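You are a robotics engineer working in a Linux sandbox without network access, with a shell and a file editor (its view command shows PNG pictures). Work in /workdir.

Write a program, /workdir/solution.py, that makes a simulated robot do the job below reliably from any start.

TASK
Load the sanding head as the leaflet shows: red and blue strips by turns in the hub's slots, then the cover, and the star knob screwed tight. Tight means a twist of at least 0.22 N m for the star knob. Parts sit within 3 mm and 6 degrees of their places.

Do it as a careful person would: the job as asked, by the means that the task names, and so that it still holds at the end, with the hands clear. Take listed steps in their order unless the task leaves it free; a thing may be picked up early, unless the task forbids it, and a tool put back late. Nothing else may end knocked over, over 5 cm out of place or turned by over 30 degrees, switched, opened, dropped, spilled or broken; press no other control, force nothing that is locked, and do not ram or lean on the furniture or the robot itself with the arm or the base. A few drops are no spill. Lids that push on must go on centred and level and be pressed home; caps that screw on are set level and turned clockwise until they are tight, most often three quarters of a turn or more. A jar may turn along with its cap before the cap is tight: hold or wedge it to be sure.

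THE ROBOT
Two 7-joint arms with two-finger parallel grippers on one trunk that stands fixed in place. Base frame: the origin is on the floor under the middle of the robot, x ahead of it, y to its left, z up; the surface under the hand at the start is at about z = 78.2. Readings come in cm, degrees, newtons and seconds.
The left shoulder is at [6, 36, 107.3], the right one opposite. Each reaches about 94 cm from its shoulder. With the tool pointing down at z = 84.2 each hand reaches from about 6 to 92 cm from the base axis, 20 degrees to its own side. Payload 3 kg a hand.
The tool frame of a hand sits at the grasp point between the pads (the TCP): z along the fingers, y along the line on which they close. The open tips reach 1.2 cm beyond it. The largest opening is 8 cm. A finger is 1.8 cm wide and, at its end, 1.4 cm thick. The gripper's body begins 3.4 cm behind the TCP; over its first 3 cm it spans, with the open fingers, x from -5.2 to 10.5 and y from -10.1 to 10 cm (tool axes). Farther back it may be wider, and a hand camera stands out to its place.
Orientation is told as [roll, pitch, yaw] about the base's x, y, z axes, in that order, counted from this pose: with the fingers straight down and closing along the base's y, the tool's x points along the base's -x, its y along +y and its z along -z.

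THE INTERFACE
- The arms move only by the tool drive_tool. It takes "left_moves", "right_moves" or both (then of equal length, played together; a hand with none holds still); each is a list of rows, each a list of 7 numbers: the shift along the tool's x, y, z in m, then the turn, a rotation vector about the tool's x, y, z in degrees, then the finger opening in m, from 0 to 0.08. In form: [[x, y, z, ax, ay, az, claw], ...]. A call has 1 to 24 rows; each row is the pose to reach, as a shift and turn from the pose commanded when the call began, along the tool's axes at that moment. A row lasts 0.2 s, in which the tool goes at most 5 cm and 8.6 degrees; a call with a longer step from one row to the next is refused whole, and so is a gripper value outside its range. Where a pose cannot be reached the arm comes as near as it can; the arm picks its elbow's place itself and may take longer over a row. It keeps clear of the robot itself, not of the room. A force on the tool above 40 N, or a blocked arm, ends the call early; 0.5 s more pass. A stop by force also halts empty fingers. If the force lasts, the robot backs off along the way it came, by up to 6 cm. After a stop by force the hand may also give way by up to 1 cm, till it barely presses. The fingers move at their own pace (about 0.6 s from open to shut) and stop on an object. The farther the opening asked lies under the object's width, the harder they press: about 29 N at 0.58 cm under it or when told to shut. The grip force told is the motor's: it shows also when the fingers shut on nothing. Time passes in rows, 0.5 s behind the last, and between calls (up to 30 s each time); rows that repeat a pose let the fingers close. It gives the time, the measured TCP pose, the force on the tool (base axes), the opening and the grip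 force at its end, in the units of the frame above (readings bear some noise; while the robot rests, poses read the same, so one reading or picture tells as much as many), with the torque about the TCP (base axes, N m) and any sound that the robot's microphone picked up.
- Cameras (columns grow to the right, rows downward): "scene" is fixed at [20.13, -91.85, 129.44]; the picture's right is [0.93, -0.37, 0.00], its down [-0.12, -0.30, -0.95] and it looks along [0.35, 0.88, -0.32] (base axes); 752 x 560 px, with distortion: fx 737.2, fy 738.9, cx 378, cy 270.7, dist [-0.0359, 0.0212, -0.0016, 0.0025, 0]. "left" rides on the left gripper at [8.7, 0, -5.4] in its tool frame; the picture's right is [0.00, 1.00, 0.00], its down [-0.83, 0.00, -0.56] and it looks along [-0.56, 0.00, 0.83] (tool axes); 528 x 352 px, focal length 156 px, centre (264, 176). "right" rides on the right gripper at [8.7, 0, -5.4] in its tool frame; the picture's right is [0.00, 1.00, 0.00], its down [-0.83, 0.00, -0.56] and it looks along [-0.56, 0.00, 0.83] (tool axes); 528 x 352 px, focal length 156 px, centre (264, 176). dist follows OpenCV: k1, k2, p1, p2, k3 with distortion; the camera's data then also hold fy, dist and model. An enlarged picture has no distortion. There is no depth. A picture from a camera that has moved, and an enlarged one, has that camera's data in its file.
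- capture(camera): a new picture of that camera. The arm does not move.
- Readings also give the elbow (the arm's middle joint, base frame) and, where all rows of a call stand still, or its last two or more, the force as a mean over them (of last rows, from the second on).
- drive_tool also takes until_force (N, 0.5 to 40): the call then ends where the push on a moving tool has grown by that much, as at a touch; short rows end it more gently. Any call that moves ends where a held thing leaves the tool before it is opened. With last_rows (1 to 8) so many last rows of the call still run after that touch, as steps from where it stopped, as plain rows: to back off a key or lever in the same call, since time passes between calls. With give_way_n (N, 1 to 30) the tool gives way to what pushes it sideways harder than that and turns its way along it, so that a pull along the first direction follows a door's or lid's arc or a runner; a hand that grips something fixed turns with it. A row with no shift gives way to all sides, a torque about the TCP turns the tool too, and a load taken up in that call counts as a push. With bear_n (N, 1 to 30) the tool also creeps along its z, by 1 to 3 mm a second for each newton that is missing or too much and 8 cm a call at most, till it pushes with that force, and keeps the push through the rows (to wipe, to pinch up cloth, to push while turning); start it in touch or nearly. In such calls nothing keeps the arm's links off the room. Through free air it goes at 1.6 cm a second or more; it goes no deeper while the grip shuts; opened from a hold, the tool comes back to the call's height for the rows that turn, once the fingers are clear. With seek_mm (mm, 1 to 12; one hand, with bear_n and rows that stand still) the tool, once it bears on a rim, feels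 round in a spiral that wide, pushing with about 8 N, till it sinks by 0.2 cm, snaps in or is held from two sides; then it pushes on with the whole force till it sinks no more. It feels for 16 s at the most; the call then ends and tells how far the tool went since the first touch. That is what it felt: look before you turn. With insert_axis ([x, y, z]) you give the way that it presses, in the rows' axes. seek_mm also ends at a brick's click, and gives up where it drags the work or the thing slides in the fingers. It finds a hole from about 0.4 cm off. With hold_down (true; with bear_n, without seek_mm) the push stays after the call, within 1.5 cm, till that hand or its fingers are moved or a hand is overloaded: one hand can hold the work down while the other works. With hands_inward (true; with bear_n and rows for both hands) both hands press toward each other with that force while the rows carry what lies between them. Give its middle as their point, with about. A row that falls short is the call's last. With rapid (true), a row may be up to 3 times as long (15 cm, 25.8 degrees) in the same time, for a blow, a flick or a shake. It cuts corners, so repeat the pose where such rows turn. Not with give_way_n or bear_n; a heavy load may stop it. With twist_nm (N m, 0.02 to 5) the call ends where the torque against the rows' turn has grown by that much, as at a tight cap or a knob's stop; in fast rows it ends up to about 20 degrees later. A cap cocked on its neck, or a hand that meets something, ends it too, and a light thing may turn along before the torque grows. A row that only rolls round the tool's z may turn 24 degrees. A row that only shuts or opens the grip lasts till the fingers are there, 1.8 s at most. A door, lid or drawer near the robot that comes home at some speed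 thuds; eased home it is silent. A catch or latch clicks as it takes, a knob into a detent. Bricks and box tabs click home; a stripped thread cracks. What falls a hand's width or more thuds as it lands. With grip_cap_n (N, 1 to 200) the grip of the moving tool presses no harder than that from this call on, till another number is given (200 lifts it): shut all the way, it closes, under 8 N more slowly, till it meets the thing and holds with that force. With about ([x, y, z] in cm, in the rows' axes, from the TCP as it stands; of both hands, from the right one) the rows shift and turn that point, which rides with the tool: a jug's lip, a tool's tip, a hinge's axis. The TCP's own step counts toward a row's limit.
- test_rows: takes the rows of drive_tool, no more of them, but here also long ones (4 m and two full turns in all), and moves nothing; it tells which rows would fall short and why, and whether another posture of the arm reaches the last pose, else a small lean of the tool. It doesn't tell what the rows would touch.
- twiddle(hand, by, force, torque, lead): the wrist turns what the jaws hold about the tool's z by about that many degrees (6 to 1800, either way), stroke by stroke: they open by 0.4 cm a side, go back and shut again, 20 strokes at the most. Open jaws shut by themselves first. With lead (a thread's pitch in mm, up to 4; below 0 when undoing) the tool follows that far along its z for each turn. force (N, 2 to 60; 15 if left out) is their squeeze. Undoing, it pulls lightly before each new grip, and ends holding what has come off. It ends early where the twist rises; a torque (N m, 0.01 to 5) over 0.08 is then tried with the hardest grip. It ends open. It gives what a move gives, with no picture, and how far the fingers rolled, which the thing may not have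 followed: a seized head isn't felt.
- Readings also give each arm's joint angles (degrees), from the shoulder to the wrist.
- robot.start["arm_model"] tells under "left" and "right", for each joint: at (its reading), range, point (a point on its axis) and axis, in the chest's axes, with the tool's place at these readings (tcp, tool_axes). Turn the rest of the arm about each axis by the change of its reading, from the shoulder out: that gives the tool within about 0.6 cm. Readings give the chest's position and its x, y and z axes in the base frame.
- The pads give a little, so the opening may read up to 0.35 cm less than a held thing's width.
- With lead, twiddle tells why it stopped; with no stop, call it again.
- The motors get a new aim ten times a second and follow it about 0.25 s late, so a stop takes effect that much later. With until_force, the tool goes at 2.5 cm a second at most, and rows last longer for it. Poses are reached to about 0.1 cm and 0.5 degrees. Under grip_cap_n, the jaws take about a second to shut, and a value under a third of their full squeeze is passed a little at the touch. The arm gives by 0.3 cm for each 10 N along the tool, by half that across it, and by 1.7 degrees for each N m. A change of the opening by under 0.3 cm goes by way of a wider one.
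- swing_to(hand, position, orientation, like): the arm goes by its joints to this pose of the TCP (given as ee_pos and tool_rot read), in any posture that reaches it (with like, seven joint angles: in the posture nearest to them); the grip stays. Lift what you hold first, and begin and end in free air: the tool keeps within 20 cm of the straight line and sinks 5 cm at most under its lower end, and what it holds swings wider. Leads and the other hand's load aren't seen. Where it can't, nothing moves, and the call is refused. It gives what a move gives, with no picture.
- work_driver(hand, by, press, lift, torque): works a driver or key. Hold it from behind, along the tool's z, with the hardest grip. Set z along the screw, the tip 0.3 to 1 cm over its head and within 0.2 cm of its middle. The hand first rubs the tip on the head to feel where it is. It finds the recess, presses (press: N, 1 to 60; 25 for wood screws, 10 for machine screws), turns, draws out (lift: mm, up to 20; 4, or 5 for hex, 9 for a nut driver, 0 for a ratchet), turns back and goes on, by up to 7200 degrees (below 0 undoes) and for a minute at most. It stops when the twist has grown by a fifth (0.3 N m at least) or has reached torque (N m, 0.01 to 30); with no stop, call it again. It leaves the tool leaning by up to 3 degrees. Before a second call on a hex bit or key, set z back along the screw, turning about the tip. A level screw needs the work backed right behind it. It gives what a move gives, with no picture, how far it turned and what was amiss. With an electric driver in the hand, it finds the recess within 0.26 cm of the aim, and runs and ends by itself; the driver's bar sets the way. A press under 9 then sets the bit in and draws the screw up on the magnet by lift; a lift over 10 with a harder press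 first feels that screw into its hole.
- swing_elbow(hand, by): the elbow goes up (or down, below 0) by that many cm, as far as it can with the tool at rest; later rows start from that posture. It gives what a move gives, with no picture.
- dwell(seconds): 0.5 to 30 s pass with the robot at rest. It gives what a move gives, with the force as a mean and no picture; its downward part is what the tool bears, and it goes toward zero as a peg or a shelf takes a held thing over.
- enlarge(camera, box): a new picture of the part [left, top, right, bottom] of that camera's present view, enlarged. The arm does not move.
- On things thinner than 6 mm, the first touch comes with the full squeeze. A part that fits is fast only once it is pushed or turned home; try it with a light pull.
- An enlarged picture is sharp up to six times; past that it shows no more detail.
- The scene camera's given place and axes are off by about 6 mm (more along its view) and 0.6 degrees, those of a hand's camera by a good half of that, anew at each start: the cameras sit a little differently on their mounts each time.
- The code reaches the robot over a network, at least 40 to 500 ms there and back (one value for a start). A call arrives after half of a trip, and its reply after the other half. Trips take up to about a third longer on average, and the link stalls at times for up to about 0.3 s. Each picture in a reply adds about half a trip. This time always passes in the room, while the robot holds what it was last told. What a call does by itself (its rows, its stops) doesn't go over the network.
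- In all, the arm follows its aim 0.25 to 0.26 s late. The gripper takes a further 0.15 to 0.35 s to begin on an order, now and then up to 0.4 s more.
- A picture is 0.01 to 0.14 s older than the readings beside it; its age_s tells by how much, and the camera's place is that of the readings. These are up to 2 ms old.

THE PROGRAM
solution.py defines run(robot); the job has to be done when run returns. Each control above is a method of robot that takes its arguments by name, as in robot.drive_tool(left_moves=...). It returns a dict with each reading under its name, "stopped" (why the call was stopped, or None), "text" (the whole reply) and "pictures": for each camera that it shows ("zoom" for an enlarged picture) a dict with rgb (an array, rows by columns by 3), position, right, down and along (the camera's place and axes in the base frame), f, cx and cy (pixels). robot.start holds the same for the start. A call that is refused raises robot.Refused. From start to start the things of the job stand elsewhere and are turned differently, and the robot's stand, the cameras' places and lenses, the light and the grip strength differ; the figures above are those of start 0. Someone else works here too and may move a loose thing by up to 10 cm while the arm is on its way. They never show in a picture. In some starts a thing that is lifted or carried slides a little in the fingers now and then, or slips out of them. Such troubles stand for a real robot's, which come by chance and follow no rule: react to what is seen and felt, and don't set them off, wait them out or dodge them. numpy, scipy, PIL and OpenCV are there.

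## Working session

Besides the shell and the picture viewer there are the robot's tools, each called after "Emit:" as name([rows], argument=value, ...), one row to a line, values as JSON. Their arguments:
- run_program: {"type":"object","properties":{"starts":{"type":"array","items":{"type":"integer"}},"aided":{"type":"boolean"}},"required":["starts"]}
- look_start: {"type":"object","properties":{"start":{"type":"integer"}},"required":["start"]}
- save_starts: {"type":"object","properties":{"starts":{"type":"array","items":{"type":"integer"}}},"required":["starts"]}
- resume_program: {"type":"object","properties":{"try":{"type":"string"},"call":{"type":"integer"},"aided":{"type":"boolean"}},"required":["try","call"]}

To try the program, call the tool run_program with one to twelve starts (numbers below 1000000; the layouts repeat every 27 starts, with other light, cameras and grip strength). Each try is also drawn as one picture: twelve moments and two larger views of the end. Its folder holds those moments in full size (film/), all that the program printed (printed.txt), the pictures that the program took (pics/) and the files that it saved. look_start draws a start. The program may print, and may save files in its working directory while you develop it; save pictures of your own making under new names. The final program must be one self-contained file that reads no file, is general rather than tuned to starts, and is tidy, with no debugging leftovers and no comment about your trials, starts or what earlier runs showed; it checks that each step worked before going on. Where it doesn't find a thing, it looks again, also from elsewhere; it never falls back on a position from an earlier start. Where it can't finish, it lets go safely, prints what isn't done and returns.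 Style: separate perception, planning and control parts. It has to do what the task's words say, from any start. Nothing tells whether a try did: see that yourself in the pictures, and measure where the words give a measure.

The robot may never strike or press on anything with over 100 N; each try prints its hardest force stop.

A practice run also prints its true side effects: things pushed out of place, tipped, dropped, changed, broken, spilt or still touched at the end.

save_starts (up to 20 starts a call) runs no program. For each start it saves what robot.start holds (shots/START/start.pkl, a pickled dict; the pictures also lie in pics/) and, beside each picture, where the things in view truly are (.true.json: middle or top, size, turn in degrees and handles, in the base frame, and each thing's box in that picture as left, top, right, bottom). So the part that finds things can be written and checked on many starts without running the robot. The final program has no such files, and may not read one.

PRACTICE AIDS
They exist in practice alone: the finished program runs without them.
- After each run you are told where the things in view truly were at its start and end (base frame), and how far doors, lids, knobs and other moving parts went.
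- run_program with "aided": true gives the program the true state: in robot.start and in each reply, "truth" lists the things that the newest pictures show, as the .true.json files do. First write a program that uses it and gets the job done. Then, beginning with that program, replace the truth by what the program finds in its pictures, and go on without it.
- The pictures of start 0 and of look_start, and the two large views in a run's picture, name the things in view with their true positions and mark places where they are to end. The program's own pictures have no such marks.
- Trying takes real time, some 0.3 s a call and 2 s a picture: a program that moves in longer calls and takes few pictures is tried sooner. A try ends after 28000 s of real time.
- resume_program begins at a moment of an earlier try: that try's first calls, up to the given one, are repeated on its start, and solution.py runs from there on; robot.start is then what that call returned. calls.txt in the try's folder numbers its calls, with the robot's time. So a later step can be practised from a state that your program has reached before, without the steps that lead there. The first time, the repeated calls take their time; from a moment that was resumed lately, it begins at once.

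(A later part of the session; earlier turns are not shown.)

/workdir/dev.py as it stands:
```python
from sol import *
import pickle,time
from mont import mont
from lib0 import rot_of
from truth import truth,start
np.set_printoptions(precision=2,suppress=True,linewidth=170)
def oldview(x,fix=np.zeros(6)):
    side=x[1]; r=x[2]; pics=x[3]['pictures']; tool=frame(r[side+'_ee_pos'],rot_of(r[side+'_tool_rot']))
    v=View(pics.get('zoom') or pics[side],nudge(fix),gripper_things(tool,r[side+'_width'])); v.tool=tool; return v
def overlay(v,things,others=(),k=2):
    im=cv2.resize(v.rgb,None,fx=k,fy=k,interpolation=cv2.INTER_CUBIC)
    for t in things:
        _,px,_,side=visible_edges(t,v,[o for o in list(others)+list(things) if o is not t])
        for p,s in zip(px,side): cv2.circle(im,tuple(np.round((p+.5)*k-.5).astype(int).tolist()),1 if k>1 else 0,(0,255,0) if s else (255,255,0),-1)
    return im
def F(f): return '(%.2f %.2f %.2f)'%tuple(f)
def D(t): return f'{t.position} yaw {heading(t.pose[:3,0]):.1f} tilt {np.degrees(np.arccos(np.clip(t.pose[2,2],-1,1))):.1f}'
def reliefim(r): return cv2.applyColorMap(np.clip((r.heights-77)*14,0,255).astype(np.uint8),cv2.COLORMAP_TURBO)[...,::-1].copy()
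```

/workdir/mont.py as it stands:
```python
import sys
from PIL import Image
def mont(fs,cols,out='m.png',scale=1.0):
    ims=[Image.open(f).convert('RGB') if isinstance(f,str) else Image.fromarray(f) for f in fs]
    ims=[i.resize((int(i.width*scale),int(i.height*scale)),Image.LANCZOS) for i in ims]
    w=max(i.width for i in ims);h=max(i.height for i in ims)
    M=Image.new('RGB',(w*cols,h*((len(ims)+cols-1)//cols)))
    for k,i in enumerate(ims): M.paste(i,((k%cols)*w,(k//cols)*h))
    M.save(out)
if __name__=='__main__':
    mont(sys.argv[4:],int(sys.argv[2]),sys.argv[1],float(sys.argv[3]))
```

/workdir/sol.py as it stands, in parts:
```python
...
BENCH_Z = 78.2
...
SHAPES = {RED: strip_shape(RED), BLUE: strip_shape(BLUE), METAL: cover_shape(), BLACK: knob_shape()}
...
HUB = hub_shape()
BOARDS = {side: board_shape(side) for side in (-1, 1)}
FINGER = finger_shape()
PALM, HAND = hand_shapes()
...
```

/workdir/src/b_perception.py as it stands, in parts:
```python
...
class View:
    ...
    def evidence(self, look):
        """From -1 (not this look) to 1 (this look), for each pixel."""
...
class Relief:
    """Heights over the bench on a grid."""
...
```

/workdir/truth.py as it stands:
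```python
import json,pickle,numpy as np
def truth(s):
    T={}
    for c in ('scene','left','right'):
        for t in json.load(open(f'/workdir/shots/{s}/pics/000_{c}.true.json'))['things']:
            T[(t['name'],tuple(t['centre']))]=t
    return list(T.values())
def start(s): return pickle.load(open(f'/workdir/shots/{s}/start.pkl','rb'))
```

```bash
cd /workdir; cut -c1-190 runs/008_start3/log.txt | tail -22; echo; awk -F'[][ ]' '$2>=50 && $2<=108' runs/008_start2/log.txt | cut -c1-200; ls -la runs/008_start2; tail -3 runs/008_start2/calls.txt | cut -c1-200
```

```text
[30 t86 r78]     glide<travel<park l 22 [39.99, 43.98, 104.14] e [-0.01 -0.02 -0.06] w 8.0 F [-0.3, -0.4, 0.0] M [0.01, -0.02, -0.01] q7 -11 elb 138   
[31 t92 r81]     glide<travel<wide_views r 24 [80.36, -8.0, 101.27] e [-0.15  0.08  0.07] w 8.0 F [-0.5, -0.1, 0.2] M [0.05, 0.02, -0.01] q7 36 elb 124   
[33 t95 r85]     glide<travel<wide_views r 10 [80.61, -20.07, 101.14] e [ 0.1   0.01 -0.06] w 8.0 F [-0.4, -0.1, 0.9] M [-0.03, -0.01, 0.01] q7 28 elb 127   
[35 t99 r87]     glide<travel<wide_views r 10 [80.45, -32.12, 101.16] e [-0.06 -0.04 -0.04] w 8.0 F [-0.3, 1.0, 0.5] M [0.0, 0.0, -0.01] q7 19 elb 129   
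[37 t102 r90]     glide<travel<wide_views r 10 [67.5, -32.15, 99.2] e [-0.01 -0.07 -0.  ] w 8.0 F [-0.4, -0.4, 0.0] M [0.03, -0.01, -0.04] q7 15 elb 135   
[39 t105 r92]     glide<travel<wide_views r 10 [67.47, -20.03, 99.1] e [-0.04  0.05 -0.1 ] w 8.0 F [0.4, 0.9, 0.3] M [-0.02, 0.02, 0.0] q7 27 elb 133   
[41 t108 r95]     glide<travel<wide_views r 9 [67.54, -8.06, 99.09] e [ 0.03  0.02 -0.11] w 8.0 F [0.0, 0.7, -0.5] M [0.0, 0.03, 0.01] q7 38 elb 131   
[42 t108 r107]   #6 places 1 [[83.0, -15.6, 82.6], [82.0, 17.4, 82.6], [68.5, 15.9, 82.6], [78.5, -15.1, 82.6], [74.0, -14.6, 82.6]]
[42 t108 r109]   #7 places 2 [[87.5, -16.1, 82.6], [86.5, 17.9, 82.6], [77.5, 16.9, 82.6], [69.5, -14.1, 82.6], [73.0, 16.9, 82.6]]
[42 t108 r112]   #8 places 3 [[71.5, -28.6, 80.7], [89.5, -40.6, 83.2], [76.5, -40.1, 85.2], [92.5, -45.6, 85.2], [80.5, 3.4, 79.8], [95.0, -47.6, 83.2], [82.0, -40.1, 85.2], [80.0, -47.1, 7
[43 t130 r122]     glide<travel<views_round r 22 [71.57, -28.68, 87.68] e [ 0.06 -0.1  -0.02] w 8.0 F [0.7, -0.1, 0.6] M [0.0, 0.06, -0.02] q7 77 elb 129   
[45 t136 r127]     glide<travel<views_round r 24 [71.53, -28.48, 87.68] e [ 0.02  0.1  -0.02] w 8.0 F [0.0, 0.5, 0.7] M [0.0, 0.02, -0.01] q7 -23 elb 126   
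[47 t142 r132]     glide<travel<views_round r 24 [71.43, -28.6, 87.72] e [-0.08 -0.02  0.02] w 8.0 F [-0.1, -0.1, -0.5] M [-0.01, 0.0, 0.03] q7 -125 elb 123   
[48 t142 r134]   #9 recognise
[48 t142 r135]   #10 recognise star [ 71.46 -28.75  81.81] yaw -126.8 tilt 179.4 (0.79 0.63 0.88) moved 0.21 111.8 | err [-0.04  0.05  1.41] true yaw 53.0 tilt 0
[48 t142 r136]   #11 places 4 [[99.0, -48.1, 83.2], [75.0, 23.9, 79.0], [77.0, -0.1, 87.5], [80.0, 2.4, 81.7], [92.0, -40.1, 87.5]]
[49 t149 r143]     glide<travel<views_round r 21 [97.91, -47.3, 90.12] e [-1.1   0.78 -0.08] w 8.0 F [-0.3, 0.0, -0.9] M [-0.05, 0.03, 0.01] q7 -143 elb 102  SHORT 
[49] >>> Giving up: the right arm fell short by 1.4 cm and 10 degrees.
[50 t154 r147]     glide<travel<park r 24 [54.51, -44.75, 104.06] e [ 0.03  0.08 -0.14] w 8.0 F [1.2, -0.6, 0.4] M [0.04, 0.0, 0.0] q7 -60 elb 139   
[51 t157 r149]     glide<travel<park r 9 [39.88, -44.22, 104.19] e [-0.12 -0.22 -0.01] w 8.0 F [0.3, -0.2, -0.8] M [0.02, -0.02, 0.02] q7 -35 elb 135   
[51 t157 r149] mounts [('left', array([0.3 , 0.05, 0.06]), array([-0.05, -0.21,  0.05])), ('right', array([-0.09, -0.12, -0.46]), array([-0.01, -0.04, -0.33]))]
[51] >>> calls 51 robot s 157.0 real s 149

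[50 t136 r137]     glide<travel<views_round r 17 [89.12, -48.13, 90.2] e [ 0.13 -0.06  0.  ] w 8.01 F [-0.8, -0.6, -0.4] M [-0.01, 0.02, -0.01] q7 -172 elb 109   
[52 t142 r143]     glide<travel<views_round r 24 [88.68, -48.14, 90.04] e [-0.31 -0.07 -0.16] w 8.01 F [-0.4, 0.0, 0.6] M [0.01, 0.02, 0.02] q7 -63 elb 109   
[54 t147 r147]     glide<travel<views_round r 24 [88.93, -48.08, 90.28] e [-0.06 -0.01  0.08] w 8.01 F [-0.1, -1.2, 0.1] M [-0.01, 0.0, -0.02] q7 47 elb 109   
[55 t147 r148]   #12 recognise
[55 t147 r150]   #13 recognise cove [ 87.15 -44.71  85.08] yaw 9.9 tilt 11.1 (0.24 0.28 0.52) moved 0.48 14.5 | err [ 24.05 -68.81   5.18] true yaw -103.0 tilt 0
[56 t154 r154]     glide<travel<park r 24 [40.03, -44.05, 104.13] e [ 0.03 -0.05 -0.07] w 8.01 F [0.3, 1.0, 0.1] M [-0.01, 0.01, -0.01] q7 -61 elb 119   
[57 t155 r154]     glide<travel<park r 1 [40.01, -43.96, 104.25] e [0.01 0.04 0.05] w 8.01 F [-0.2, 0.8, -0.3] M [-0.02, 0.0, -0.02] q7 -61 elb 119   
[58 t160 r157]     glide<travel<views_round l 24 [64.67, 22.26, 86.18] e [ 0.18 -0.17 -0.  ] w 7.99 F [0.3, 0.5, -0.5] M [0.01, 0.01, 0.01] q7 73 elb 132   
[60 t166 r161]     glide<travel<views_round l 24 [64.47, 22.58, 86.23] e [-0.02  0.15  0.05] w 7.99 F [-0.9, -0.3, 0.3] M [0.01, -0.03, 0.01] q7 -27 elb 131   
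[62 t172 r165]     glide<travel<views_round l 24 [64.45, 22.53, 86.2] e [-0.04  0.1   0.02] w 7.99 F [0.7, 0.5, -1.1] M [0.01, -0.04, -0.01] q7 -126 elb 128   
[63 t172 r166]   #14 recognise
[63 t172 r167]   #15 recognise cove [63.23 23.81 79.01] yaw 1.4 tilt 174.5 (0.34 0.29 0.98) moved 0.21 5.6 | err [ 0.13 -0.29 -0.89] true yaw -103.0 tilt 0
[64 t178 r170]     glide<travel<park l 24 [49.12, 35.93, 104.24] e [-0.06  0.01  0.04] w 7.99 F [0.6, -0.1, -0.5] M [0.03, -0.01, -0.02] q7 -46 elb 137   
[65 t183 r173]     glide<travel<park l 21 [40.02, 44.0, 104.06] e [ 0.02 -0.   -0.14] w 7.99 F [-0.6, -0.3, 0.3] M [-0.01, -0.01, -0.02] q7 17 elb 132   
[66 t189 r176]     glide<travel<views_round r 24 [66.79, 0.04, 94.05] e [-0.2   0.11 -0.45] w 8.01 F [-0.7, -1.2, 0.6] M [-0.01, -0.01, 0.01] q7 33 elb 111   
[67 t190 r177]     glide<travel<views_round r 1 [67.01, 0.0, 94.45] e [ 0.02  0.07 -0.05] w 8.01 F [-0.2, -0.7, 1.1] M [0.0, -0.03, 0.02] q7 33 elb 112   
[69 t195 r180]     glide<travel<views_round r 24 [67.05, -0.18, 94.59] e [ 0.06 -0.11  0.09] w 8.01 F [0.4, 0.1, -0.4] M [0.0, 0.03, 0.02] q7 -77 elb 113   
[71 t201 r184]     glide<travel<views_round r 24 [66.92, -0.05, 94.48] e [-0.07  0.02 -0.02] w 8.01 F [0.7, -0.4, 0.0] M [-0.03, 0.0, 0.01] q7 -187 elb 114   
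[72 t201 r185]   #16 recognise
[72 t201 r187]   #17 recognise cove [67.25 -1.12 82.29] yaw -1.8 tilt 170.2 (0.31 0.29 0.74) moved 0.61 9.9 | err [  4.15 -25.22   2.39] true yaw -103.0 tilt 0
[73 t207 r190]     glide<travel<views_round r 20 [82.43, -40.02, 94.55] e [-0.06  0.05  0.05] w 8.01 F [-1.4, 0.0, 0.0] M [0.02, 0.0, 0.01] q7 -179 elb 113   
[75 t213 r194]     glide<travel<views_round r 24 [82.43, -40.21, 94.42] e [-0.06 -0.14 -0.08] w 8.01 F [0.3, 0.5, 0.3] M [-0.02, 0.0, 0.03] q7 -69 elb 112   
[77 t218 r198]     glide<travel<views_round r 24 [82.39, -40.1, 94.5] e [-0.1  -0.03  0.  ] w 8.01 F [0.5, -0.2, 0.1] M [0.03, 0.03, 0.06] q7 41 elb 112   
[78 t218 r200]   #18 recognise
[78 t218 r201]   #19 recognise cove [ 86.37 -41.64  89.12] yaw -169.2 tilt 73.1 (0.18 0.24 0.58) moved 0.34 9.1 | err [ 23.27 -65.74   9.22] true yaw -103.0 tilt 0
[79 t222 r203]     glide<travel<views_round r 8 [84.0, -46.69, 92.15] e [ 0.01 -0.12 -0.05] w 8.01 F [0.6, -0.8, 0.4] M [0.02, -0.01, 0.03] q7 46 elb 110   
[81 t227 r206]     glide<travel<views_round r 24 [84.11, -46.53, 92.18] e [ 0.12  0.04 -0.02] w 8.01 F [0.2, 0.0, 0.6] M [-0.01, -0.04, 0.01] q7 -64 elb 110   
[83 t233 r210]     glide<travel<views_round r 24 [83.84, -46.65, 92.24] e [-0.15 -0.08  0.04] w 8.01 F [0.3, 0.9, -0.8] M [0.0, -0.04, -0.02] q7 -174 elb 111   
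[84 t233 r211]   #20 recognise
[84 t233 r212]   #21 recognise cove [ 87.86 -44.98  83.54] yaw -162.9 tilt 69.4 (0.19 0.18 0.90) moved 0.07 3.1 | err [ 24.76 -69.08   3.64] true yaw -103.0 tilt 0
[84 t233 r213] PLAN #22 right w0.7 c0.0 red  [ 67.62 -17.13  81.54] yaw -102.1 tilt 0.2 -> 0 lean 0/0 lift 0.0 spare 16.4/12.2 roll -16/-19
[85 t241 r217]     glide<travel<pick r 22 [67.43, -17.59, 87.75] e [-0.11 -0.07  0.11] w 1.76 F [-1.4, 0.7, -0.1] M [-0.01, -0.02, -0.01] q7 -101 elb 111   
[86 t241 r218]   #23 pick red  [ 67.64 -17.06  81.55] yaw -101.7 tilt 0.2 (0.70 0.75 0.86) moved 0.07 0.5 | err [ 0.04  0.04 -0.05] true yaw -101.0 tilt 0
[87 t242 r219]     glide<settle<pick r 3 [67.51, -17.45, 85.66] e [-0.04  0.01 -0.09] w 1.76 F [-0.3, 0.6, -0.6] M [0.0, 0.01, 0.05] q7 -101 elb 110   
[88 t243 r220]     glide<settle<pick r 2 [67.5, -17.43, 85.67] e [-0.05  0.03 -0.08] w 1.76 F [-0.4, -0.3, -0.2] M [-0.02, 0.0, 0.02] q7 -101 elb 110   
[89 t244 r221]     glide<settle<pick r 2 [67.51, -17.45, 85.79] e [-0.04  0.01  0.04] w 1.76 F [0.3, 0.2, 0.2] M [-0.03, 0.02, 0.05] q7 -101 elb 110   
[90 t246 r223]     feel_to<pick r 8 [67.57, -17.48, 83.26] e [ 0.02 -0.02  0.11] w 1.76 F [-0.1, 0.0, -0.8] M [0.05, 0.01, -0.05] q7 -100 elb 110   
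[91 t248 r225]     glide<settle<pick r 2 [67.54, -17.49, 83.15] e [-0.01 -0.03  0.  ] w 1.76 F [-0.4, -0.3, 0.4] M [-0.01, -0.03, 0.01] q7 -101 elb 110   
[92 t248 r226]     glide<settle<pick r 2 [67.53, -17.42, 83.14] e [-0.02  0.04 -0.01] w 1.76 F [-1.0, -0.2, -0.2] M [-0.01, 0.01, -0.02] q7 -101 elb 111   
[93 t250 r227]     glide<settle<pick r 2 [67.55, -17.45, 83.15] e [-0.    0.01  0.  ] w 1.76 F [-0.7, 0.4, -0.9] M [-0.01, 0.01, -0.02] q7 -101 elb 110   
[94 t251 r230]     open_to<pick r 2 [67.55, -17.44, 83.16] e [0.   0.01 0.01] w 0.62 F [-0.7, 0.8, -0.7] M [-0.02, -0.01, 0.01] q7 -101 elb 110   
[95 t252 r231]     glide<rise<pick r 4 [67.57, -17.56, 85.59] e [ 0.02 -0.12 -0.07] w 0.62 F [-0.4, -0.1, -0.1] M [0.02, 0.02, -0.01] q7 -100 elb 112   
[96 t255 r234]     glide<travel<put r 11 [67.44, -5.7, 94.23] e [-0.04  0.09  0.08] w 0.62 F [-0.1, -0.3, -0.6] M [-0.02, 0.0, -0.02] q7 -98 elb 115   
[97 t255 r235]   #24 track_load red  [67.44 -5.25 92.56] yaw -90.1 tilt 0.6 (0.86 0.88 0.47) moved 0.08 0.3 | err [ 0.04  0.15 -0.04] true yaw -90.0 tilt 0
[97 t255 r235]   #25 track_hub hub [67.53  0.02 86.79] yaw -90.2 tilt 0.0 (1.00 1.00 1.00) moved 0.10 0.2 | err [0.03 0.02 2.99] true yaw -90.0 tilt 0
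[98 t257 r237]     glide<put r 3 [67.57, -5.76, 91.53] e [ 0.07 -0.06 -0.02] w 0.62 F [-0.1, 1.0, -0.9] M [0.03, 0.0, -0.04] q7 -98 elb 114   
[99 t257 r238]   #26 track_load red  [67.6  -5.33 89.89] yaw -90.6 tilt 0.1 (0.93 0.92 0.47) moved 0.09 0.3 | err [ 0.    0.07 -0.01] true yaw -90.0 tilt 0
[99 t257 r238]   #27 track_hub hub [67.54  0.04 86.8 ] yaw -90.3 tilt 0.0 (0.92 0.92 0.70) moved 0.03 0.0 | err [0.04 0.04 3.  ] true yaw -90.0 tilt 0
[100 t258 r240]     glide<settle<put r 2 [67.4, -5.74, 91.13] e [-0.11 -0.06  0.03] w 0.62 F [0.3, 0.3, -0.2] M [-0.01, -0.02, 0.0] q7 -98 elb 113   
[101 t259 r242]     glide<settle<put r 2 [67.48, -5.7, 91.15] e [-0.03 -0.02  0.05] w 0.62 F [0.1, -0.7, 0.3] M [0.0, 0.02, -0.01] q7 -98 elb 113   
[102 t260 r243]     glide<settle<put r 2 [67.48, -5.7, 91.15] e [-0.03 -0.02  0.05] w 0.62 F [0.3, 0.3, -1.1] M [0.0, 0.01, 0.01] q7 -98 elb 113   
[103 t263 r249]     feel_to<put r 13 [67.49, -5.66, 89.97] e [-0.02  0.02 -0.08] w 0.62 F [-0.2, -0.1, 0.0] M [-0.03, -0.04, 0.0] q7 -98 elb 113   
[104 t266 r255]     feel_to<put r 11 [67.46, -5.64, 86.26] e [-0.05  0.04  0.01] w 0.62 F [-0.4, 3.4, 0.4] M [-0.01, -0.07, 0.01] q7 -98 elb 111   
[105 t268 r258]     feel_to<put r 7 [67.54, -5.63, 85.84] e [0.03 0.05 0.29] w 0.62 F [-1.0, 2.2, 0.6] M [-0.01, 0.0, 0.02] q7 -98 elb 111 stopped in row 7 (right hand): the force on the to  
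[106 t270 r260]     open_to<let_go r 2 [67.54, -5.63, 85.84] e [0. 0. 0.] w 1.7 F [-0.1, -0.9, 0.1] M [-0.01, -0.02, -0.01] q7 -98 elb 111   
[107 t271 r262]     glide<rise<let_go r 6 [67.61, -5.68, 90.32] e [ 0.07 -0.05 -0.02] w 1.7 F [0.4, -0.6, -0.6] M [0.0, 0.01, -0.01] q7 -98 elb 114   
[108 t271 r262]   #28 check_seat red  [67.55 -5.26 84.25] yaw -90.3 tilt 0.2 (0.95 0.93 0.50) moved 0.04 0.2 | err [ 0.05  0.04 -0.05] true yaw -90.0 tilt 0
[108] >>> Setback: the red strip is not in its seat.
total 153716
drwxr-xr-x  4 agent agent      4096 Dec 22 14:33 .
drwxr-xr-x 11 agent agent      4096 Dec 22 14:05 ..
-rw-r--r--  1 agent agent     18024 Jan  1  1970 calls.txt
drwxr-xr-x  2 agent agent      4096 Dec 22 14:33 film
-rw-r--r--  1 agent agent   1834378 Jan  1  1970 film.png
-rw-r--r--  1 agent agent    105170 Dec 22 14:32 log.txt
drwxr-xr-x  2 agent agent     20480 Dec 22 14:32 pics
-rw-r--r--  1 agent agent       294 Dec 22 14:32 printed.txt
-rw-r--r--  1 agent agent 155322065 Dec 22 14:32 rec.pkl
-rw-r--r--  1 agent agent     74401 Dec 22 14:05 solution.py
811 1485.4 s drive_tool
812 1485.5 s capture
813 1491.7 s drive_tool
```

```bash
cd /workdir; awk -F'[][ ]' '$2>108' runs/008_start2/log.txt | grep -E "PLAN|>>>|track_load|check_seat| pick " | cut -c1-170 | sed 's/ r[0-9]*\]/]/; s/ t[0-9]*\]/]/' | head -90
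```

```text
[141] PLAN #33 right w0.7 c0.0 red  [67.54 -5.32 84.27] yaw -90.2 tilt 0.1 -> 0 lean 0/0 lift 0.0 spare 12.1/12.2 roll -19/-19
[143]   #34 pick red  [67.52 -5.28 84.23] yaw -90.3 tilt 0.2 (0.96 0.96 0.69) moved 0.06 0.2 | err [ 0.02  0.02 -0.07] true yaw -90.0 tilt 0
[154]   #35 track_load red  [67.55 -5.09 92.68] yaw -90.2 tilt 0.3 (0.84 0.84 0.46) moved 0.14 0.2 | err [ 0.05  0.11 -0.02] true yaw -90.0 tilt 0
[156]   #37 track_load red  [67.47 -5.31 90.09] yaw -90.7 tilt 0.4 (0.90 0.90 0.50) moved 0.14 0.4 | err [ 0.07  0.09 -0.01] true yaw -91.0 tilt 0
[162]   #39 track_load red  [67.64 -5.25 90.  ] yaw -90.3 tilt 0.4 (0.90 0.89 0.46) moved 0.13 0.4 | err [0.04 0.15 0.  ] true yaw -90.0 tilt 0
[171]   #41 check_seat red  [67.51 -5.27 84.2 ] yaw -90.7 tilt 0.2 (0.79 0.79 0.48) moved 0.05 0.5 | err [0.01 0.03 0.  ] true yaw -90.0 tilt 1
[171] >>> Setback: the red strip is not in its seat.
[204] PLAN #46 right w0.7 c0.0 red  [67.53 -5.28 84.27] yaw -90.6 tilt 0.7 -> 0 lean 1/0 lift 0.0 spare 12.3/12.2 roll -19/-19
[206]   #47 pick red  [67.53 -5.25 84.24] yaw -90.7 tilt 0.9 (0.91 0.92 0.70) moved 0.05 0.2 | err [0.03 0.05 0.04] true yaw -90.0 tilt 1
[217]   #48 track_load red  [67.46 -5.13 92.46] yaw -90.3 tilt 0.3 (0.84 0.86 0.45) moved 0.15 0.3 | err [-0.04  0.07 -0.04] true yaw -90.0 tilt 1
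[219]   #50 track_load red  [67.64 -5.33 89.77] yaw -90.3 tilt 0.3 (0.91 0.92 0.44) moved 0.15 0.3 | err [ 0.04  0.07 -0.03] true yaw -90.0 tilt 1
[227]   #52 check_seat red  [67.54 -5.26 84.21] yaw -90.2 tilt 0.2 (0.80 0.78 0.55) moved 0.04 0.2 | err [0.04 0.04 0.01] true yaw -90.0 tilt 1
[227] PLAN #53 left w0.7 c0.0 red  [61.94 15.26 81.56] yaw -83.9 tilt 0.1 -> 8 lean 0/0 lift 0.0 spare 20.8/13.1 roll 18/83
[232]   #54 pick red  [61.95 15.29 81.54] yaw -83.9 tilt 0.5 (0.89 0.87 0.96) moved 0.03 0.6 | err [-0.05 -0.01 -0.06] true yaw -84.0 tilt 0
[244]   #55 track_load red  [62.49 -1.64 92.49] yaw -162.2 tilt 0.5 (0.91 0.88 0.92) moved 0.08 0.1 | err [-0.01 -0.04 -0.01] true yaw -162.0 tilt 1
[246]   #57 track_load red  [62.48 -1.75 89.98] yaw -162.2 tilt 0.1 (0.93 0.88 0.92) moved 0.03 0.1 | err [-0.02 -0.05 -0.02] true yaw -162.0 tilt 0
[255]   #59 check_seat red  [62.44 -1.74 84.27] yaw -161.7 tilt 0.2 (0.99 0.97 0.69) moved 0.04 0.4 | err [ 0.04 -0.04 -0.03] true yaw -162.0 tilt 0
[255] PLAN #60 left w0.7 c0.0 red  [75.64 16.76 81.57] yaw -83.8 tilt 0.1 -> 4 lean 0/0 lift 0.0 spare 8.3/8.7 roll 23/-125
[258]   #61 pick red  [75.56 16.76 81.55] yaw -84.0 tilt 0.4 (0.92 0.90 0.91) moved 0.09 0.5 | err [-0.04 -0.04 -0.05] true yaw -84.0 tilt 0
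[268]   #62 track_load red  [70.65  4.14 92.5 ] yaw 53.9 tilt 0.3 (0.92 0.86 0.94) moved 0.04 0.1 | err [ 0.05 -0.06  0.  ] true yaw 54.0 tilt 0
[270]   #64 track_load red  [70.69  4.17 90.1 ] yaw 53.8 tilt 0.3 (0.87 0.83 0.93) moved 0.02 0.1 | err [-0.01 -0.03  0.  ] true yaw 54.0 tilt 0
[278]   #66 check_seat red  [70.6   4.24 84.22] yaw 53.8 tilt 0.1 (0.86 0.86 0.63) moved 0.04 0.2 | err [ 0.   -0.06  0.02] true yaw 54.0 tilt 1
[278] PLAN #67 right w0.7 c0.0 red  [ 63.04 -16.21  81.58] yaw -101.5 tilt 0.3 -> 6 lean 0/0 lift 0.0 spare 20.3/9.9 roll -15/134
[283]   #68 pick red  [ 63.1  -16.18  81.57] yaw -101.7 tilt 0.3 (0.73 0.77 0.83) moved 0.07 0.5 | err [-0.    0.02 -0.03] true yaw -101.0 tilt 0
[295]   #69 track_load red  [64.37  4.27 92.35] yaw 125.4 tilt 0.1 (0.81 0.84 0.40) moved 0.15 0.2 | err [ 0.07 -0.03 -0.05] true yaw 126.0 tilt 1
[297]   #71 track_load red  [64.37  4.34 89.92] yaw 125.8 tilt 0.1 (0.86 0.88 0.42) moved 0.15 0.2 | err [ 0.07 -0.06  0.02] true yaw 126.0 tilt 1
[306]   #73 check_seat red  [64.42  4.32 84.26] yaw 125.7 tilt 0.3 (0.84 0.81 0.53) moved 0.03 0.3 | err [0.02 0.02 0.06] true yaw 126.0 tilt 1
[306] PLAN #74 right w5.2 c3.0 red  [ 72.13 -18.08  81.54] yaw -101.6 tilt 0.3 -> 2 lean 0/0 lift 2.3 spare 12.2/5.8 roll 72/0
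[308]   #75 pick red  [ 72.13 -18.01  81.57] yaw -101.8 tilt 0.1 (1.00 0.96 1.00) moved 0.08 0.3 | err [ 0.03  0.09 -0.03] true yaw -101.0 tilt 0
[319]   #76 track_load red  [72.62 -1.68 92.54] yaw -18.0 tilt 0.3 (0.94 0.85 0.98) moved 0.09 0.2 | err [0.02 0.02 0.04] true yaw -18.0 tilt 0
[321]   #78 track_load red  [72.53 -1.55 89.87] yaw -18.6 tilt 0.5 (0.94 0.86 0.98) moved 0.00 0.2 | err [ 0.03  0.05 -0.03] true yaw -18.0 tilt 1
[327]   #80 track_load red  [72.72 -1.63 89.94] yaw -17.8 tilt 0.2 (0.94 0.86 0.97) moved 0.00 0.1 | err [0.02 0.07 0.04] true yaw -18.0 tilt 0
[335]   #82 check_seat red  [72.58 -1.56 84.24] yaw -18.4 tilt 0.5 (0.99 0.89 0.99) moved 0.07 0.5 | err [-0.02  0.04  0.04] true yaw -18.0 tilt 1
[335] PLAN #83 right w0.7 c0.0 blue [ 58.61 -15.33  81.55] yaw -102.1 tilt 0.2 -> 9 lean 0/0 lift 0.0 spare 24.4/14.6 roll -12/20
[337]   #84 pick blue [ 58.6  -15.28  81.56] yaw -101.7 tilt 0.3 (0.86 0.88 0.73) moved 0.05 0.6 | err [-0.    0.02 -0.04] true yaw -101.0 tilt 0
[346]   #85 track_load blue [64.47 -4.29 92.49] yaw -126.5 tilt 1.0 (0.78 0.78 0.59) moved 0.11 0.6 | err [ 0.07  0.11 -0.01] true yaw -126.0 tilt 0
[348]   #87 track_load blue [64.36 -4.22 89.95] yaw -126.1 tilt 0.1 (0.80 0.82 0.66) moved 0.00 0.0 | err [ 0.06  0.08 -0.05] true yaw -126.0 tilt 1
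[353]   #89 track_load blue [64.33 -4.47 89.94] yaw -126.1 tilt 0.3 (0.83 0.84 0.59) moved 0.01 0.0 | err [ 0.03  0.13 -0.06] true yaw -126.0 tilt 1
[359]   #91 track_load blue [64.44 -4.3  89.98] yaw -126.1 tilt 0.1 (0.81 0.82 0.61) moved 0.01 0.0 | err [ 0.04  0.1  -0.02] true yaw -126.0 tilt 1
[365]   #93 track_load blue [64.55 -4.36 89.88] yaw -126.0 tilt 0.1 (0.80 0.80 0.58) moved 0.00 0.1 | err [ 0.05  0.14 -0.02] true yaw -126.0 tilt 1
[371]   #95 track_load blue [64.22 -4.42 89.88] yaw -126.1 tilt 0.1 (0.81 0.81 0.64) moved 0.01 0.0 | err [ 0.02  0.08 -0.02] true yaw -126.0 tilt 1
[379]   #97 check_seat blue [64.39 -4.29 84.25] yaw -126.2 tilt 0.2 (0.78 0.77 0.48) moved 0.02 0.2 | err [-0.01  0.01  0.05] true yaw -126.0 tilt 1
[379] >>> Setback: the blue strip is not in its seat.
[457] PLAN #101 left w0.7 c0.0 blue [66.51 15.76 81.56] yaw -84.0 tilt 0.1 -> 7 lean 0/0 lift 0.0 spare 16.7/15.0 roll 20/122
[461]   #102 pick blue [66.44 15.79 81.56] yaw -83.9 tilt 0.2 (0.96 0.92 0.74) moved 0.08 0.2 | err [ 0.04 -0.01 -0.04] true yaw -84.0 tilt 0
[472]   #103 track_load blue [62.52  1.57 92.5 ] yaw 162.0 tilt 0.3 (0.86 0.81 0.93) moved 0.10 0.2 | err [ 0.02 -0.03  0.  ] true yaw 162.0 tilt 0
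[474]   #105 track_load blue [62.5   1.48 89.96] yaw 162.0 tilt 0.4 (0.93 0.88 0.92) moved 0.01 0.1 | err [-0.   -0.02 -0.04] true yaw 162.0 tilt 0
[483]   #107 check_seat blue [62.43  1.59 84.18] yaw 162.1 tilt 0.0 (0.95 0.95 0.68) moved 0.07 0.2 | err [-0.07 -0.01 -0.02] true yaw 162.0 tilt 1
[561] PLAN #111 left w0.7 c0.0 blue [71.08 16.27 81.55] yaw -83.5 tilt 0.1 -> 9 lean 0/0 lift 0.0 spare 12.5/9.8 roll 21/46
[565]   #112 pick blue [71.   16.29 81.55] yaw -83.9 tilt 0.3 (0.94 0.90 0.77) moved 0.09 0.5 | err [-0.   -0.01 -0.05] true yaw -84.0 tilt 0
[576]   #113 track_load blue [64.26 -4.29 92.79] yaw -126.1 tilt 0.6 (0.83 0.82 0.91) moved 0.08 0.1 | err [-0.04 -0.09 -0.01] true yaw -126.0 tilt 1
[578]   #115 track_load blue [64.41 -4.38 89.94] yaw -126.1 tilt 0.2 (0.80 0.79 0.92) moved 0.03 0.1 | err [ 0.01 -0.08 -0.06] true yaw -126.0 tilt 0
[584]   #117 track_load blue [64.45 -4.44 89.94] yaw -126.1 tilt 0.2 (0.80 0.79 0.92) moved 0.03 0.1 | err [-0.05 -0.04 -0.06] true yaw -126.0 tilt 0
[590]   #119 track_load blue [64.36 -4.39 89.94] yaw -126.1 tilt 0.4 (0.84 0.83 0.91) moved 0.00 0.1 | err [-0.04 -0.09 -0.06] true yaw -126.0 tilt 1
[596]   #121 track_load blue [64.6  -4.43 89.97] yaw -125.9 tilt 0.3 (0.85 0.83 0.92) moved 0.01 0.1 | err [-0.   -0.03 -0.03] true yaw -126.0 tilt 1
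[602]   #123 track_load blue [64.32 -4.36 89.95] yaw -125.9 tilt 0.3 (0.84 0.82 0.91) moved 0.01 0.0 | err [ 0.02 -0.06 -0.05] true yaw -126.0 tilt 1
[608]   #125 track_load blue [64.42 -4.21 89.9 ] yaw -125.8 tilt 0.2 (0.81 0.79 0.92) moved 0.02 0.2 | err [ 0.02 -0.01 -0.1 ] true yaw -126.0 tilt 1
[612] >>> Setback: the blue strip does not go in.
[698] PLAN #133 left w5.2 c3.0 blue [80.26 17.28 81.53] yaw -85.2 tilt 0.2 -> 5 lean 0/0 lift 2.4 spare 4.2/12.0 roll -64/108
[702]   #134 pick blue [80.13 17.28 81.54] yaw -83.9 tilt 0.1 (0.99 0.91 1.00) moved 0.14 1.3 | err [-0.07 -0.02 -0.06] true yaw -84.0 tilt 0
[712]   #135 track_load blue [67.43  5.17 92.52] yaw 89.9 tilt 0.5 (0.97 0.91 0.99) moved 0.05 0.3 | err [ 0.03 -0.03  0.02] true yaw 90.0 tilt 0
[714]   #137 track_load blue [67.52  5.35 89.86] yaw 89.9 tilt 0.2 (0.97 0.91 0.98) moved 0.00 0.1 | err [-0.08 -0.05 -0.04] true yaw 90.0 tilt 0
[720]   #139 track_load blue [67.49  5.12 89.92] yaw 89.8 tilt 0.1 (0.97 0.92 0.99) moved 0.00 0.0 | err [-0.01 -0.08  0.02] true yaw 90.0 tilt 0
[726]   #141 track_load blue [67.39  5.21 89.93] yaw 89.8 tilt 0.1 (0.97 0.92 0.98) moved 0.00 0.1 | err [-0.01  0.01 -0.07] true yaw 90.0 tilt 0
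[734]   #143 check_seat blue [67.48  5.27 84.18] yaw 89.8 tilt 0.3 (0.98 0.88 0.92) moved 0.07 0.4 | err [-0.02 -0.03 -0.02] true yaw 90.0 tilt 1
[812] PLAN #147 none
[812] >>> Giving up: no way was found to fit the blue strip.
[813] >>> calls 813 robot s 1491.7 real s 1609
```

View /workdir/runs/008_start2/film.png

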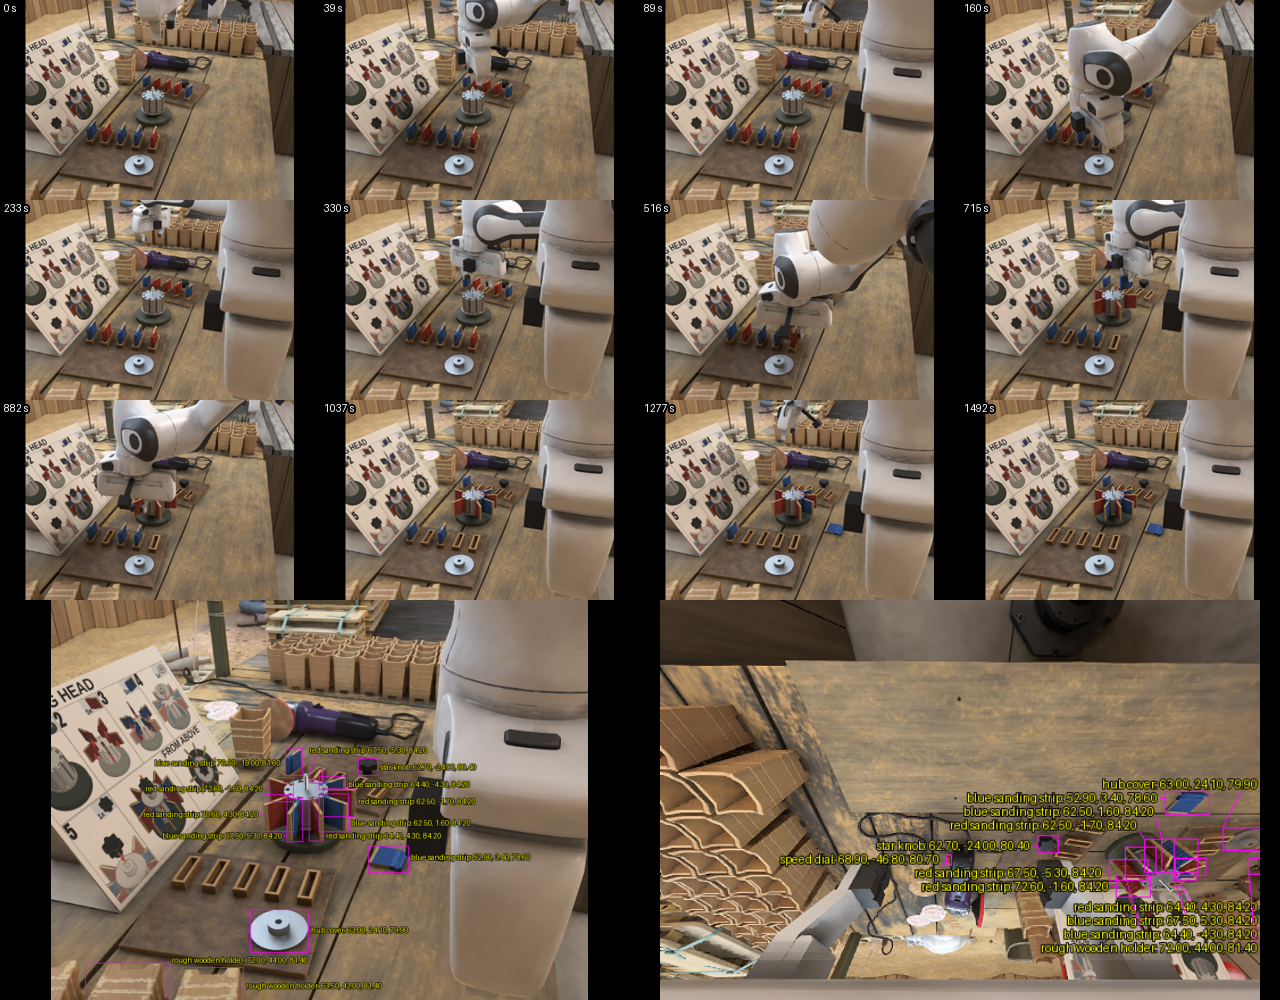

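```bash
cd /workdir; cat > lg.sh <<'E'
#!/bin/bash
# lg.sh run from to [pattern]
awk -F'[][ ]' -v a=$2 -v b=$3 '$2>=a && $2<=b' runs/$1/log.txt | grep -E "${4:-.}" | sed -E 's/ t[0-9]+ r[0-9]+\]/]/; s/ +/ /g; s/glide<//; s/stopped in row/STOP/; s/\((right|left) hand\): //; s/true yaw/T/' | cut -c1-${W:-170}
E
chmod +x lg.sh; ./lg.sh 008_start2 348 376 "feel_to|track_hub"; ./lg.sh 008_start2 320 334 "feel_to|track_hub|open_to"; ./lg.sh 008_start2 714 733 "feel_to|track_hub"; ./lg.sh 008_start2 612 812 "places|recognise "
cat >> dev.py <<'E'
_SH = {'hub': HUB, 'finger': FINGER, 'palm': PALM, **{f's{k}': v for k, v in SHAPES.items()}, **{f'b{k}': v for k, v in BOARDS.items()}}
class _U(pickle.Unpickler):
    def persistent_load(self,k): return _SH[k]
def _conv(o,memo):
    if id(o) in memo: return memo[id(o)]
    r=o
    if isinstance(o,dict):
        d={k:_conv(v,memo) for k,v in o.items()}; k=d.pop('_',None); r=d
        if k in('View','Thing'): r=object.__new__(globals()[k]); r.__dict__.update(d)
        elif k=='Relief': r=Relief(np.where(d['heights']<78.3,np.float32(BENCH_Z),d['heights'].astype(np.float32)))
    elif isinstance(o,(list,tuple)): r=type(o)(_conv(v,memo) for v in o)
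    memo[id(o)]=r; return r
def rec(run): o=_U(open(f'/workdir/runs/{run}/rec.pkl','rb')).load(); return _conv(o,{})
def evim(v,look): return np.repeat(((v.evidence(look)+1)*127).astype(np.uint8)[...,None],3,2)
E
cat > t6.py <<'E'
from dev import *
R=rec('008_start2'); ims=[]
for i in (26,28,87,97):
    _,who,n,g,V,oth,sl,ab,t,_=R[i]; ims+=[overlay(V[0],[t],oth,1),evim(V[0],t.look)]
_,who,n,g,V,oth,sl,ab,t,_=R[15]
for v in V: ims+=[overlay(v,[t],oth,1),evim(v,t.look)]
R=rec('008_start3'); _,who,n,g,V,oth,sl,ab,t,_=R[10]
for v in V[:1]: ims+=[overlay(v,[t],oth,1),evim(v,t.look)]
mont(ims,4,scale=.9)
E
python3 t6.py
```

```text
[348] #88 track_hub hub [67.53 -0.03 86.8 ] yaw -90.2 tilt 0.0 (0.97 0.96 0.80) moved 0.02 0.1 | err [ 0.03 -0.03 3. ] T -90.0 tilt 0
[351] feel_to<put r 12 [64.23, -4.73, 90.9] e [0.05 0. 0.82] w 0.64 F [0.0, 0.2, 0.7] M [0.03, 0.01, 0.02] q7 -61 elb 116 STOP 6 the force on the to 
[353] #90 track_hub hub [67.51 0. 86.81] yaw -90.1 tilt 0.0 (0.97 0.98 0.65) moved 0.04 0.1 | err [0.01 0. 3.01] T -90.0 tilt 0
[357] feel_to<put r 12 [64.21, -4.66, 90.73] e [0.04 0.05 0.65] w 0.64 F [0.4, 0.8, 0.7] M [0.05, -0.02, 0.01] q7 -62 elb 116 STOP 6 the force on the to 
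[359] #92 track_hub hub [67.54 0. 86.82] yaw -90.1 tilt 0.0 (0.98 0.98 0.75) moved 0.04 0.1 | err [0.04 0. 3.02] T -90.0 tilt 0
[363] feel_to<put r 12 [64.38, -4.73, 90.9] e [ 0.06 -0.02 0.82] w 0.64 F [0.1, -0.1, 0.4] M [0.05, 0.0, -0.02] q7 -61 elb 116 STOP 6 the force on the to 
[365] #94 track_hub hub [67.51 -0.01 86.82] yaw -90.1 tilt 0.0 (0.96 0.96 0.75) moved 0.04 0.1 | err [ 0.01 -0.01 3.02] T -90.0 tilt 0
[369] feel_to<put r 12 [64.01, -4.68, 90.91] e [-0.03 0.05 0.82] w 0.64 F [-1.4, -1.2, 0.0] M [-0.01, 0.03, 0.05] q7 -62 elb 116 STOP 7 the force on the to 
[371] #96 track_hub hub [67.53 -0.01 86.82] yaw -90.1 tilt 0.0 (0.99 0.99 0.70) moved 0.03 0.1 | err [ 0.03 -0.01 3.02] T -90.0 tilt 0
[374] feel_to<put r 12 [64.22, -4.57, 90.04] e [ 0.03 0.01 -0.04] w 0.64 F [-0.7, -0.5, -1.1] M [0.03, -0.03, 0.01] q7 -61 elb 116 
[375] feel_to<put r 11 [64.15, -4.59, 86.36] e [-0.04 -0.01 0.08] w 0.64 F [-0.5, -2.5, 0.2] M [0.0, -0.05, -0.05] q7 -62 elb 114 
[376] feel_to<put r 8 [64.15, -4.6, 86.11] e [-0.04 -0.02 0.53] w 0.64 F [0.1, -3.0, -1.1] M [-0.02, -0.06, -0.06] q7 -62 elb 114 STOP 5 the force on the to 
[321] #79 track_hub hub [67.52 0.04 86.81] yaw -90.2 tilt 0.0 (1.00 1.00 0.79) moved 0.04 0.0 | err [0.02 0.04 3.01] T -90.0 tilt 0
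[325] feel_to<put r 11 [72.72, -1.57, 91.32] e [0.07 0.02 0.82] w 5.14 F [-0.5, 0.6, -0.3] M [0.0, -0.03, -0.02] q7 -70 elb 113 STOP 4 the force on the to 
[327] #81 track_hub hub [67.52 0.03 86.82] yaw -90.2 tilt 0.0 (1.00 1.00 0.79) moved 0.02 0.0 | err [0.02 0.03 3.02] T -90.0 tilt 0
[331] feel_to<put r 12 [72.61, -1.57, 90.56] e [-0.05 0.02 0.06] w 5.14 F [-0.5, -0.9, -1.2] M [-0.04, 0.0, 0.02] q7 -70 elb 113 
[332] feel_to<put r 6 [72.63, -1.52, 88.73] e [-0.03 0.07 0.11] w 5.14 F [-4.1, -0.7, 2.0] M [-0.01, 0.1, -0.01] q7 -71 elb 112 
[333] open_to<let_go r 2 [72.62, -1.52, 88.73] e [-0.01 0. 0. ] w 6.15 F [0.5, 0.4, 0.1] M [0.02, -0.01, 0.03] q7 -71 elb 112 
[714] #138 track_hub hub [67.48 -0.06 86.78] yaw -90.0 tilt 0.0 (1.00 1.00 1.00) moved 0.03 0.0 | err [-0.02 -0.06 2.98] T -90.0 tilt 0
[718] feel_to<put l 13 [67.51, 5.14, 91.33] e [ 0.03 -0.07 0.8 ] w 5.14 F [-0.1, 1.2, 0.8] M [0.0, -0.04, 0.0] q7 -127 elb 123 STOP 7 the force on the too 
[720] #140 track_hub hub [67.48 -0.08 86.79] yaw -90.0 tilt 0.0 (1.00 1.00 1.00) moved 0.02 0.0 | err [-0.02 -0.08 2.99] T -90.0 tilt 0
[724] feel_to<put l 12 [67.48, 5.05, 91.33] e [-0. -0.14 0.8 ] w 5.14 F [0.2, 0.1, -0.8] M [-0.02, 0.01, 0.0] q7 -127 elb 123 STOP 6 the force on the too 
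[726] #142 track_hub hub [67.46 -0.05 86.78] yaw -90.0 tilt 0.0 (1.00 1.00 1.00) moved 0.04 0.0 | err [-0.04 -0.05 2.98] T -90.0 tilt 0
[730] feel_to<put l 12 [67.49, 5.27, 90.58] e [-0.11 0.05 0.05] w 5.14 F [-1.0, -0.3, -0.6] M [0.01, 0.04, -0.01] q7 -127 elb 123 
[731] feel_to<put l 6 [67.53, 5.25, 88.71] e [-0.07 0.03 0. ] w 5.14 F [-7.0, 2.2, 3.7] M [0.02, 0.15, -0.12] q7 -127 elb 122 
[638] #127 places 2 [[52.5, 3.4, 79.0]]
[646] #129 recognise blue [52.83 3.31 78.62] yaw -4.3 tilt 90.0 (0.97 0.89 0.90) moved 0.08 4.6 | err [-0.07 -0.09 0.02] T -4.0 tilt 90
[646] #130 recognise blue [52.83 3.31 78.62] yaw -4.3 tilt 90.0 (0.97 0.89 0.90) moved 0.00 0.0 | err [-0.07 -0.09 0.02] T -4.0 tilt 90
[672] #131 places 2 []
[698] #132 places 2 []
[760] #144 places 2 []
[786] #145 places 2 []
[812] #146 places 2 []
```

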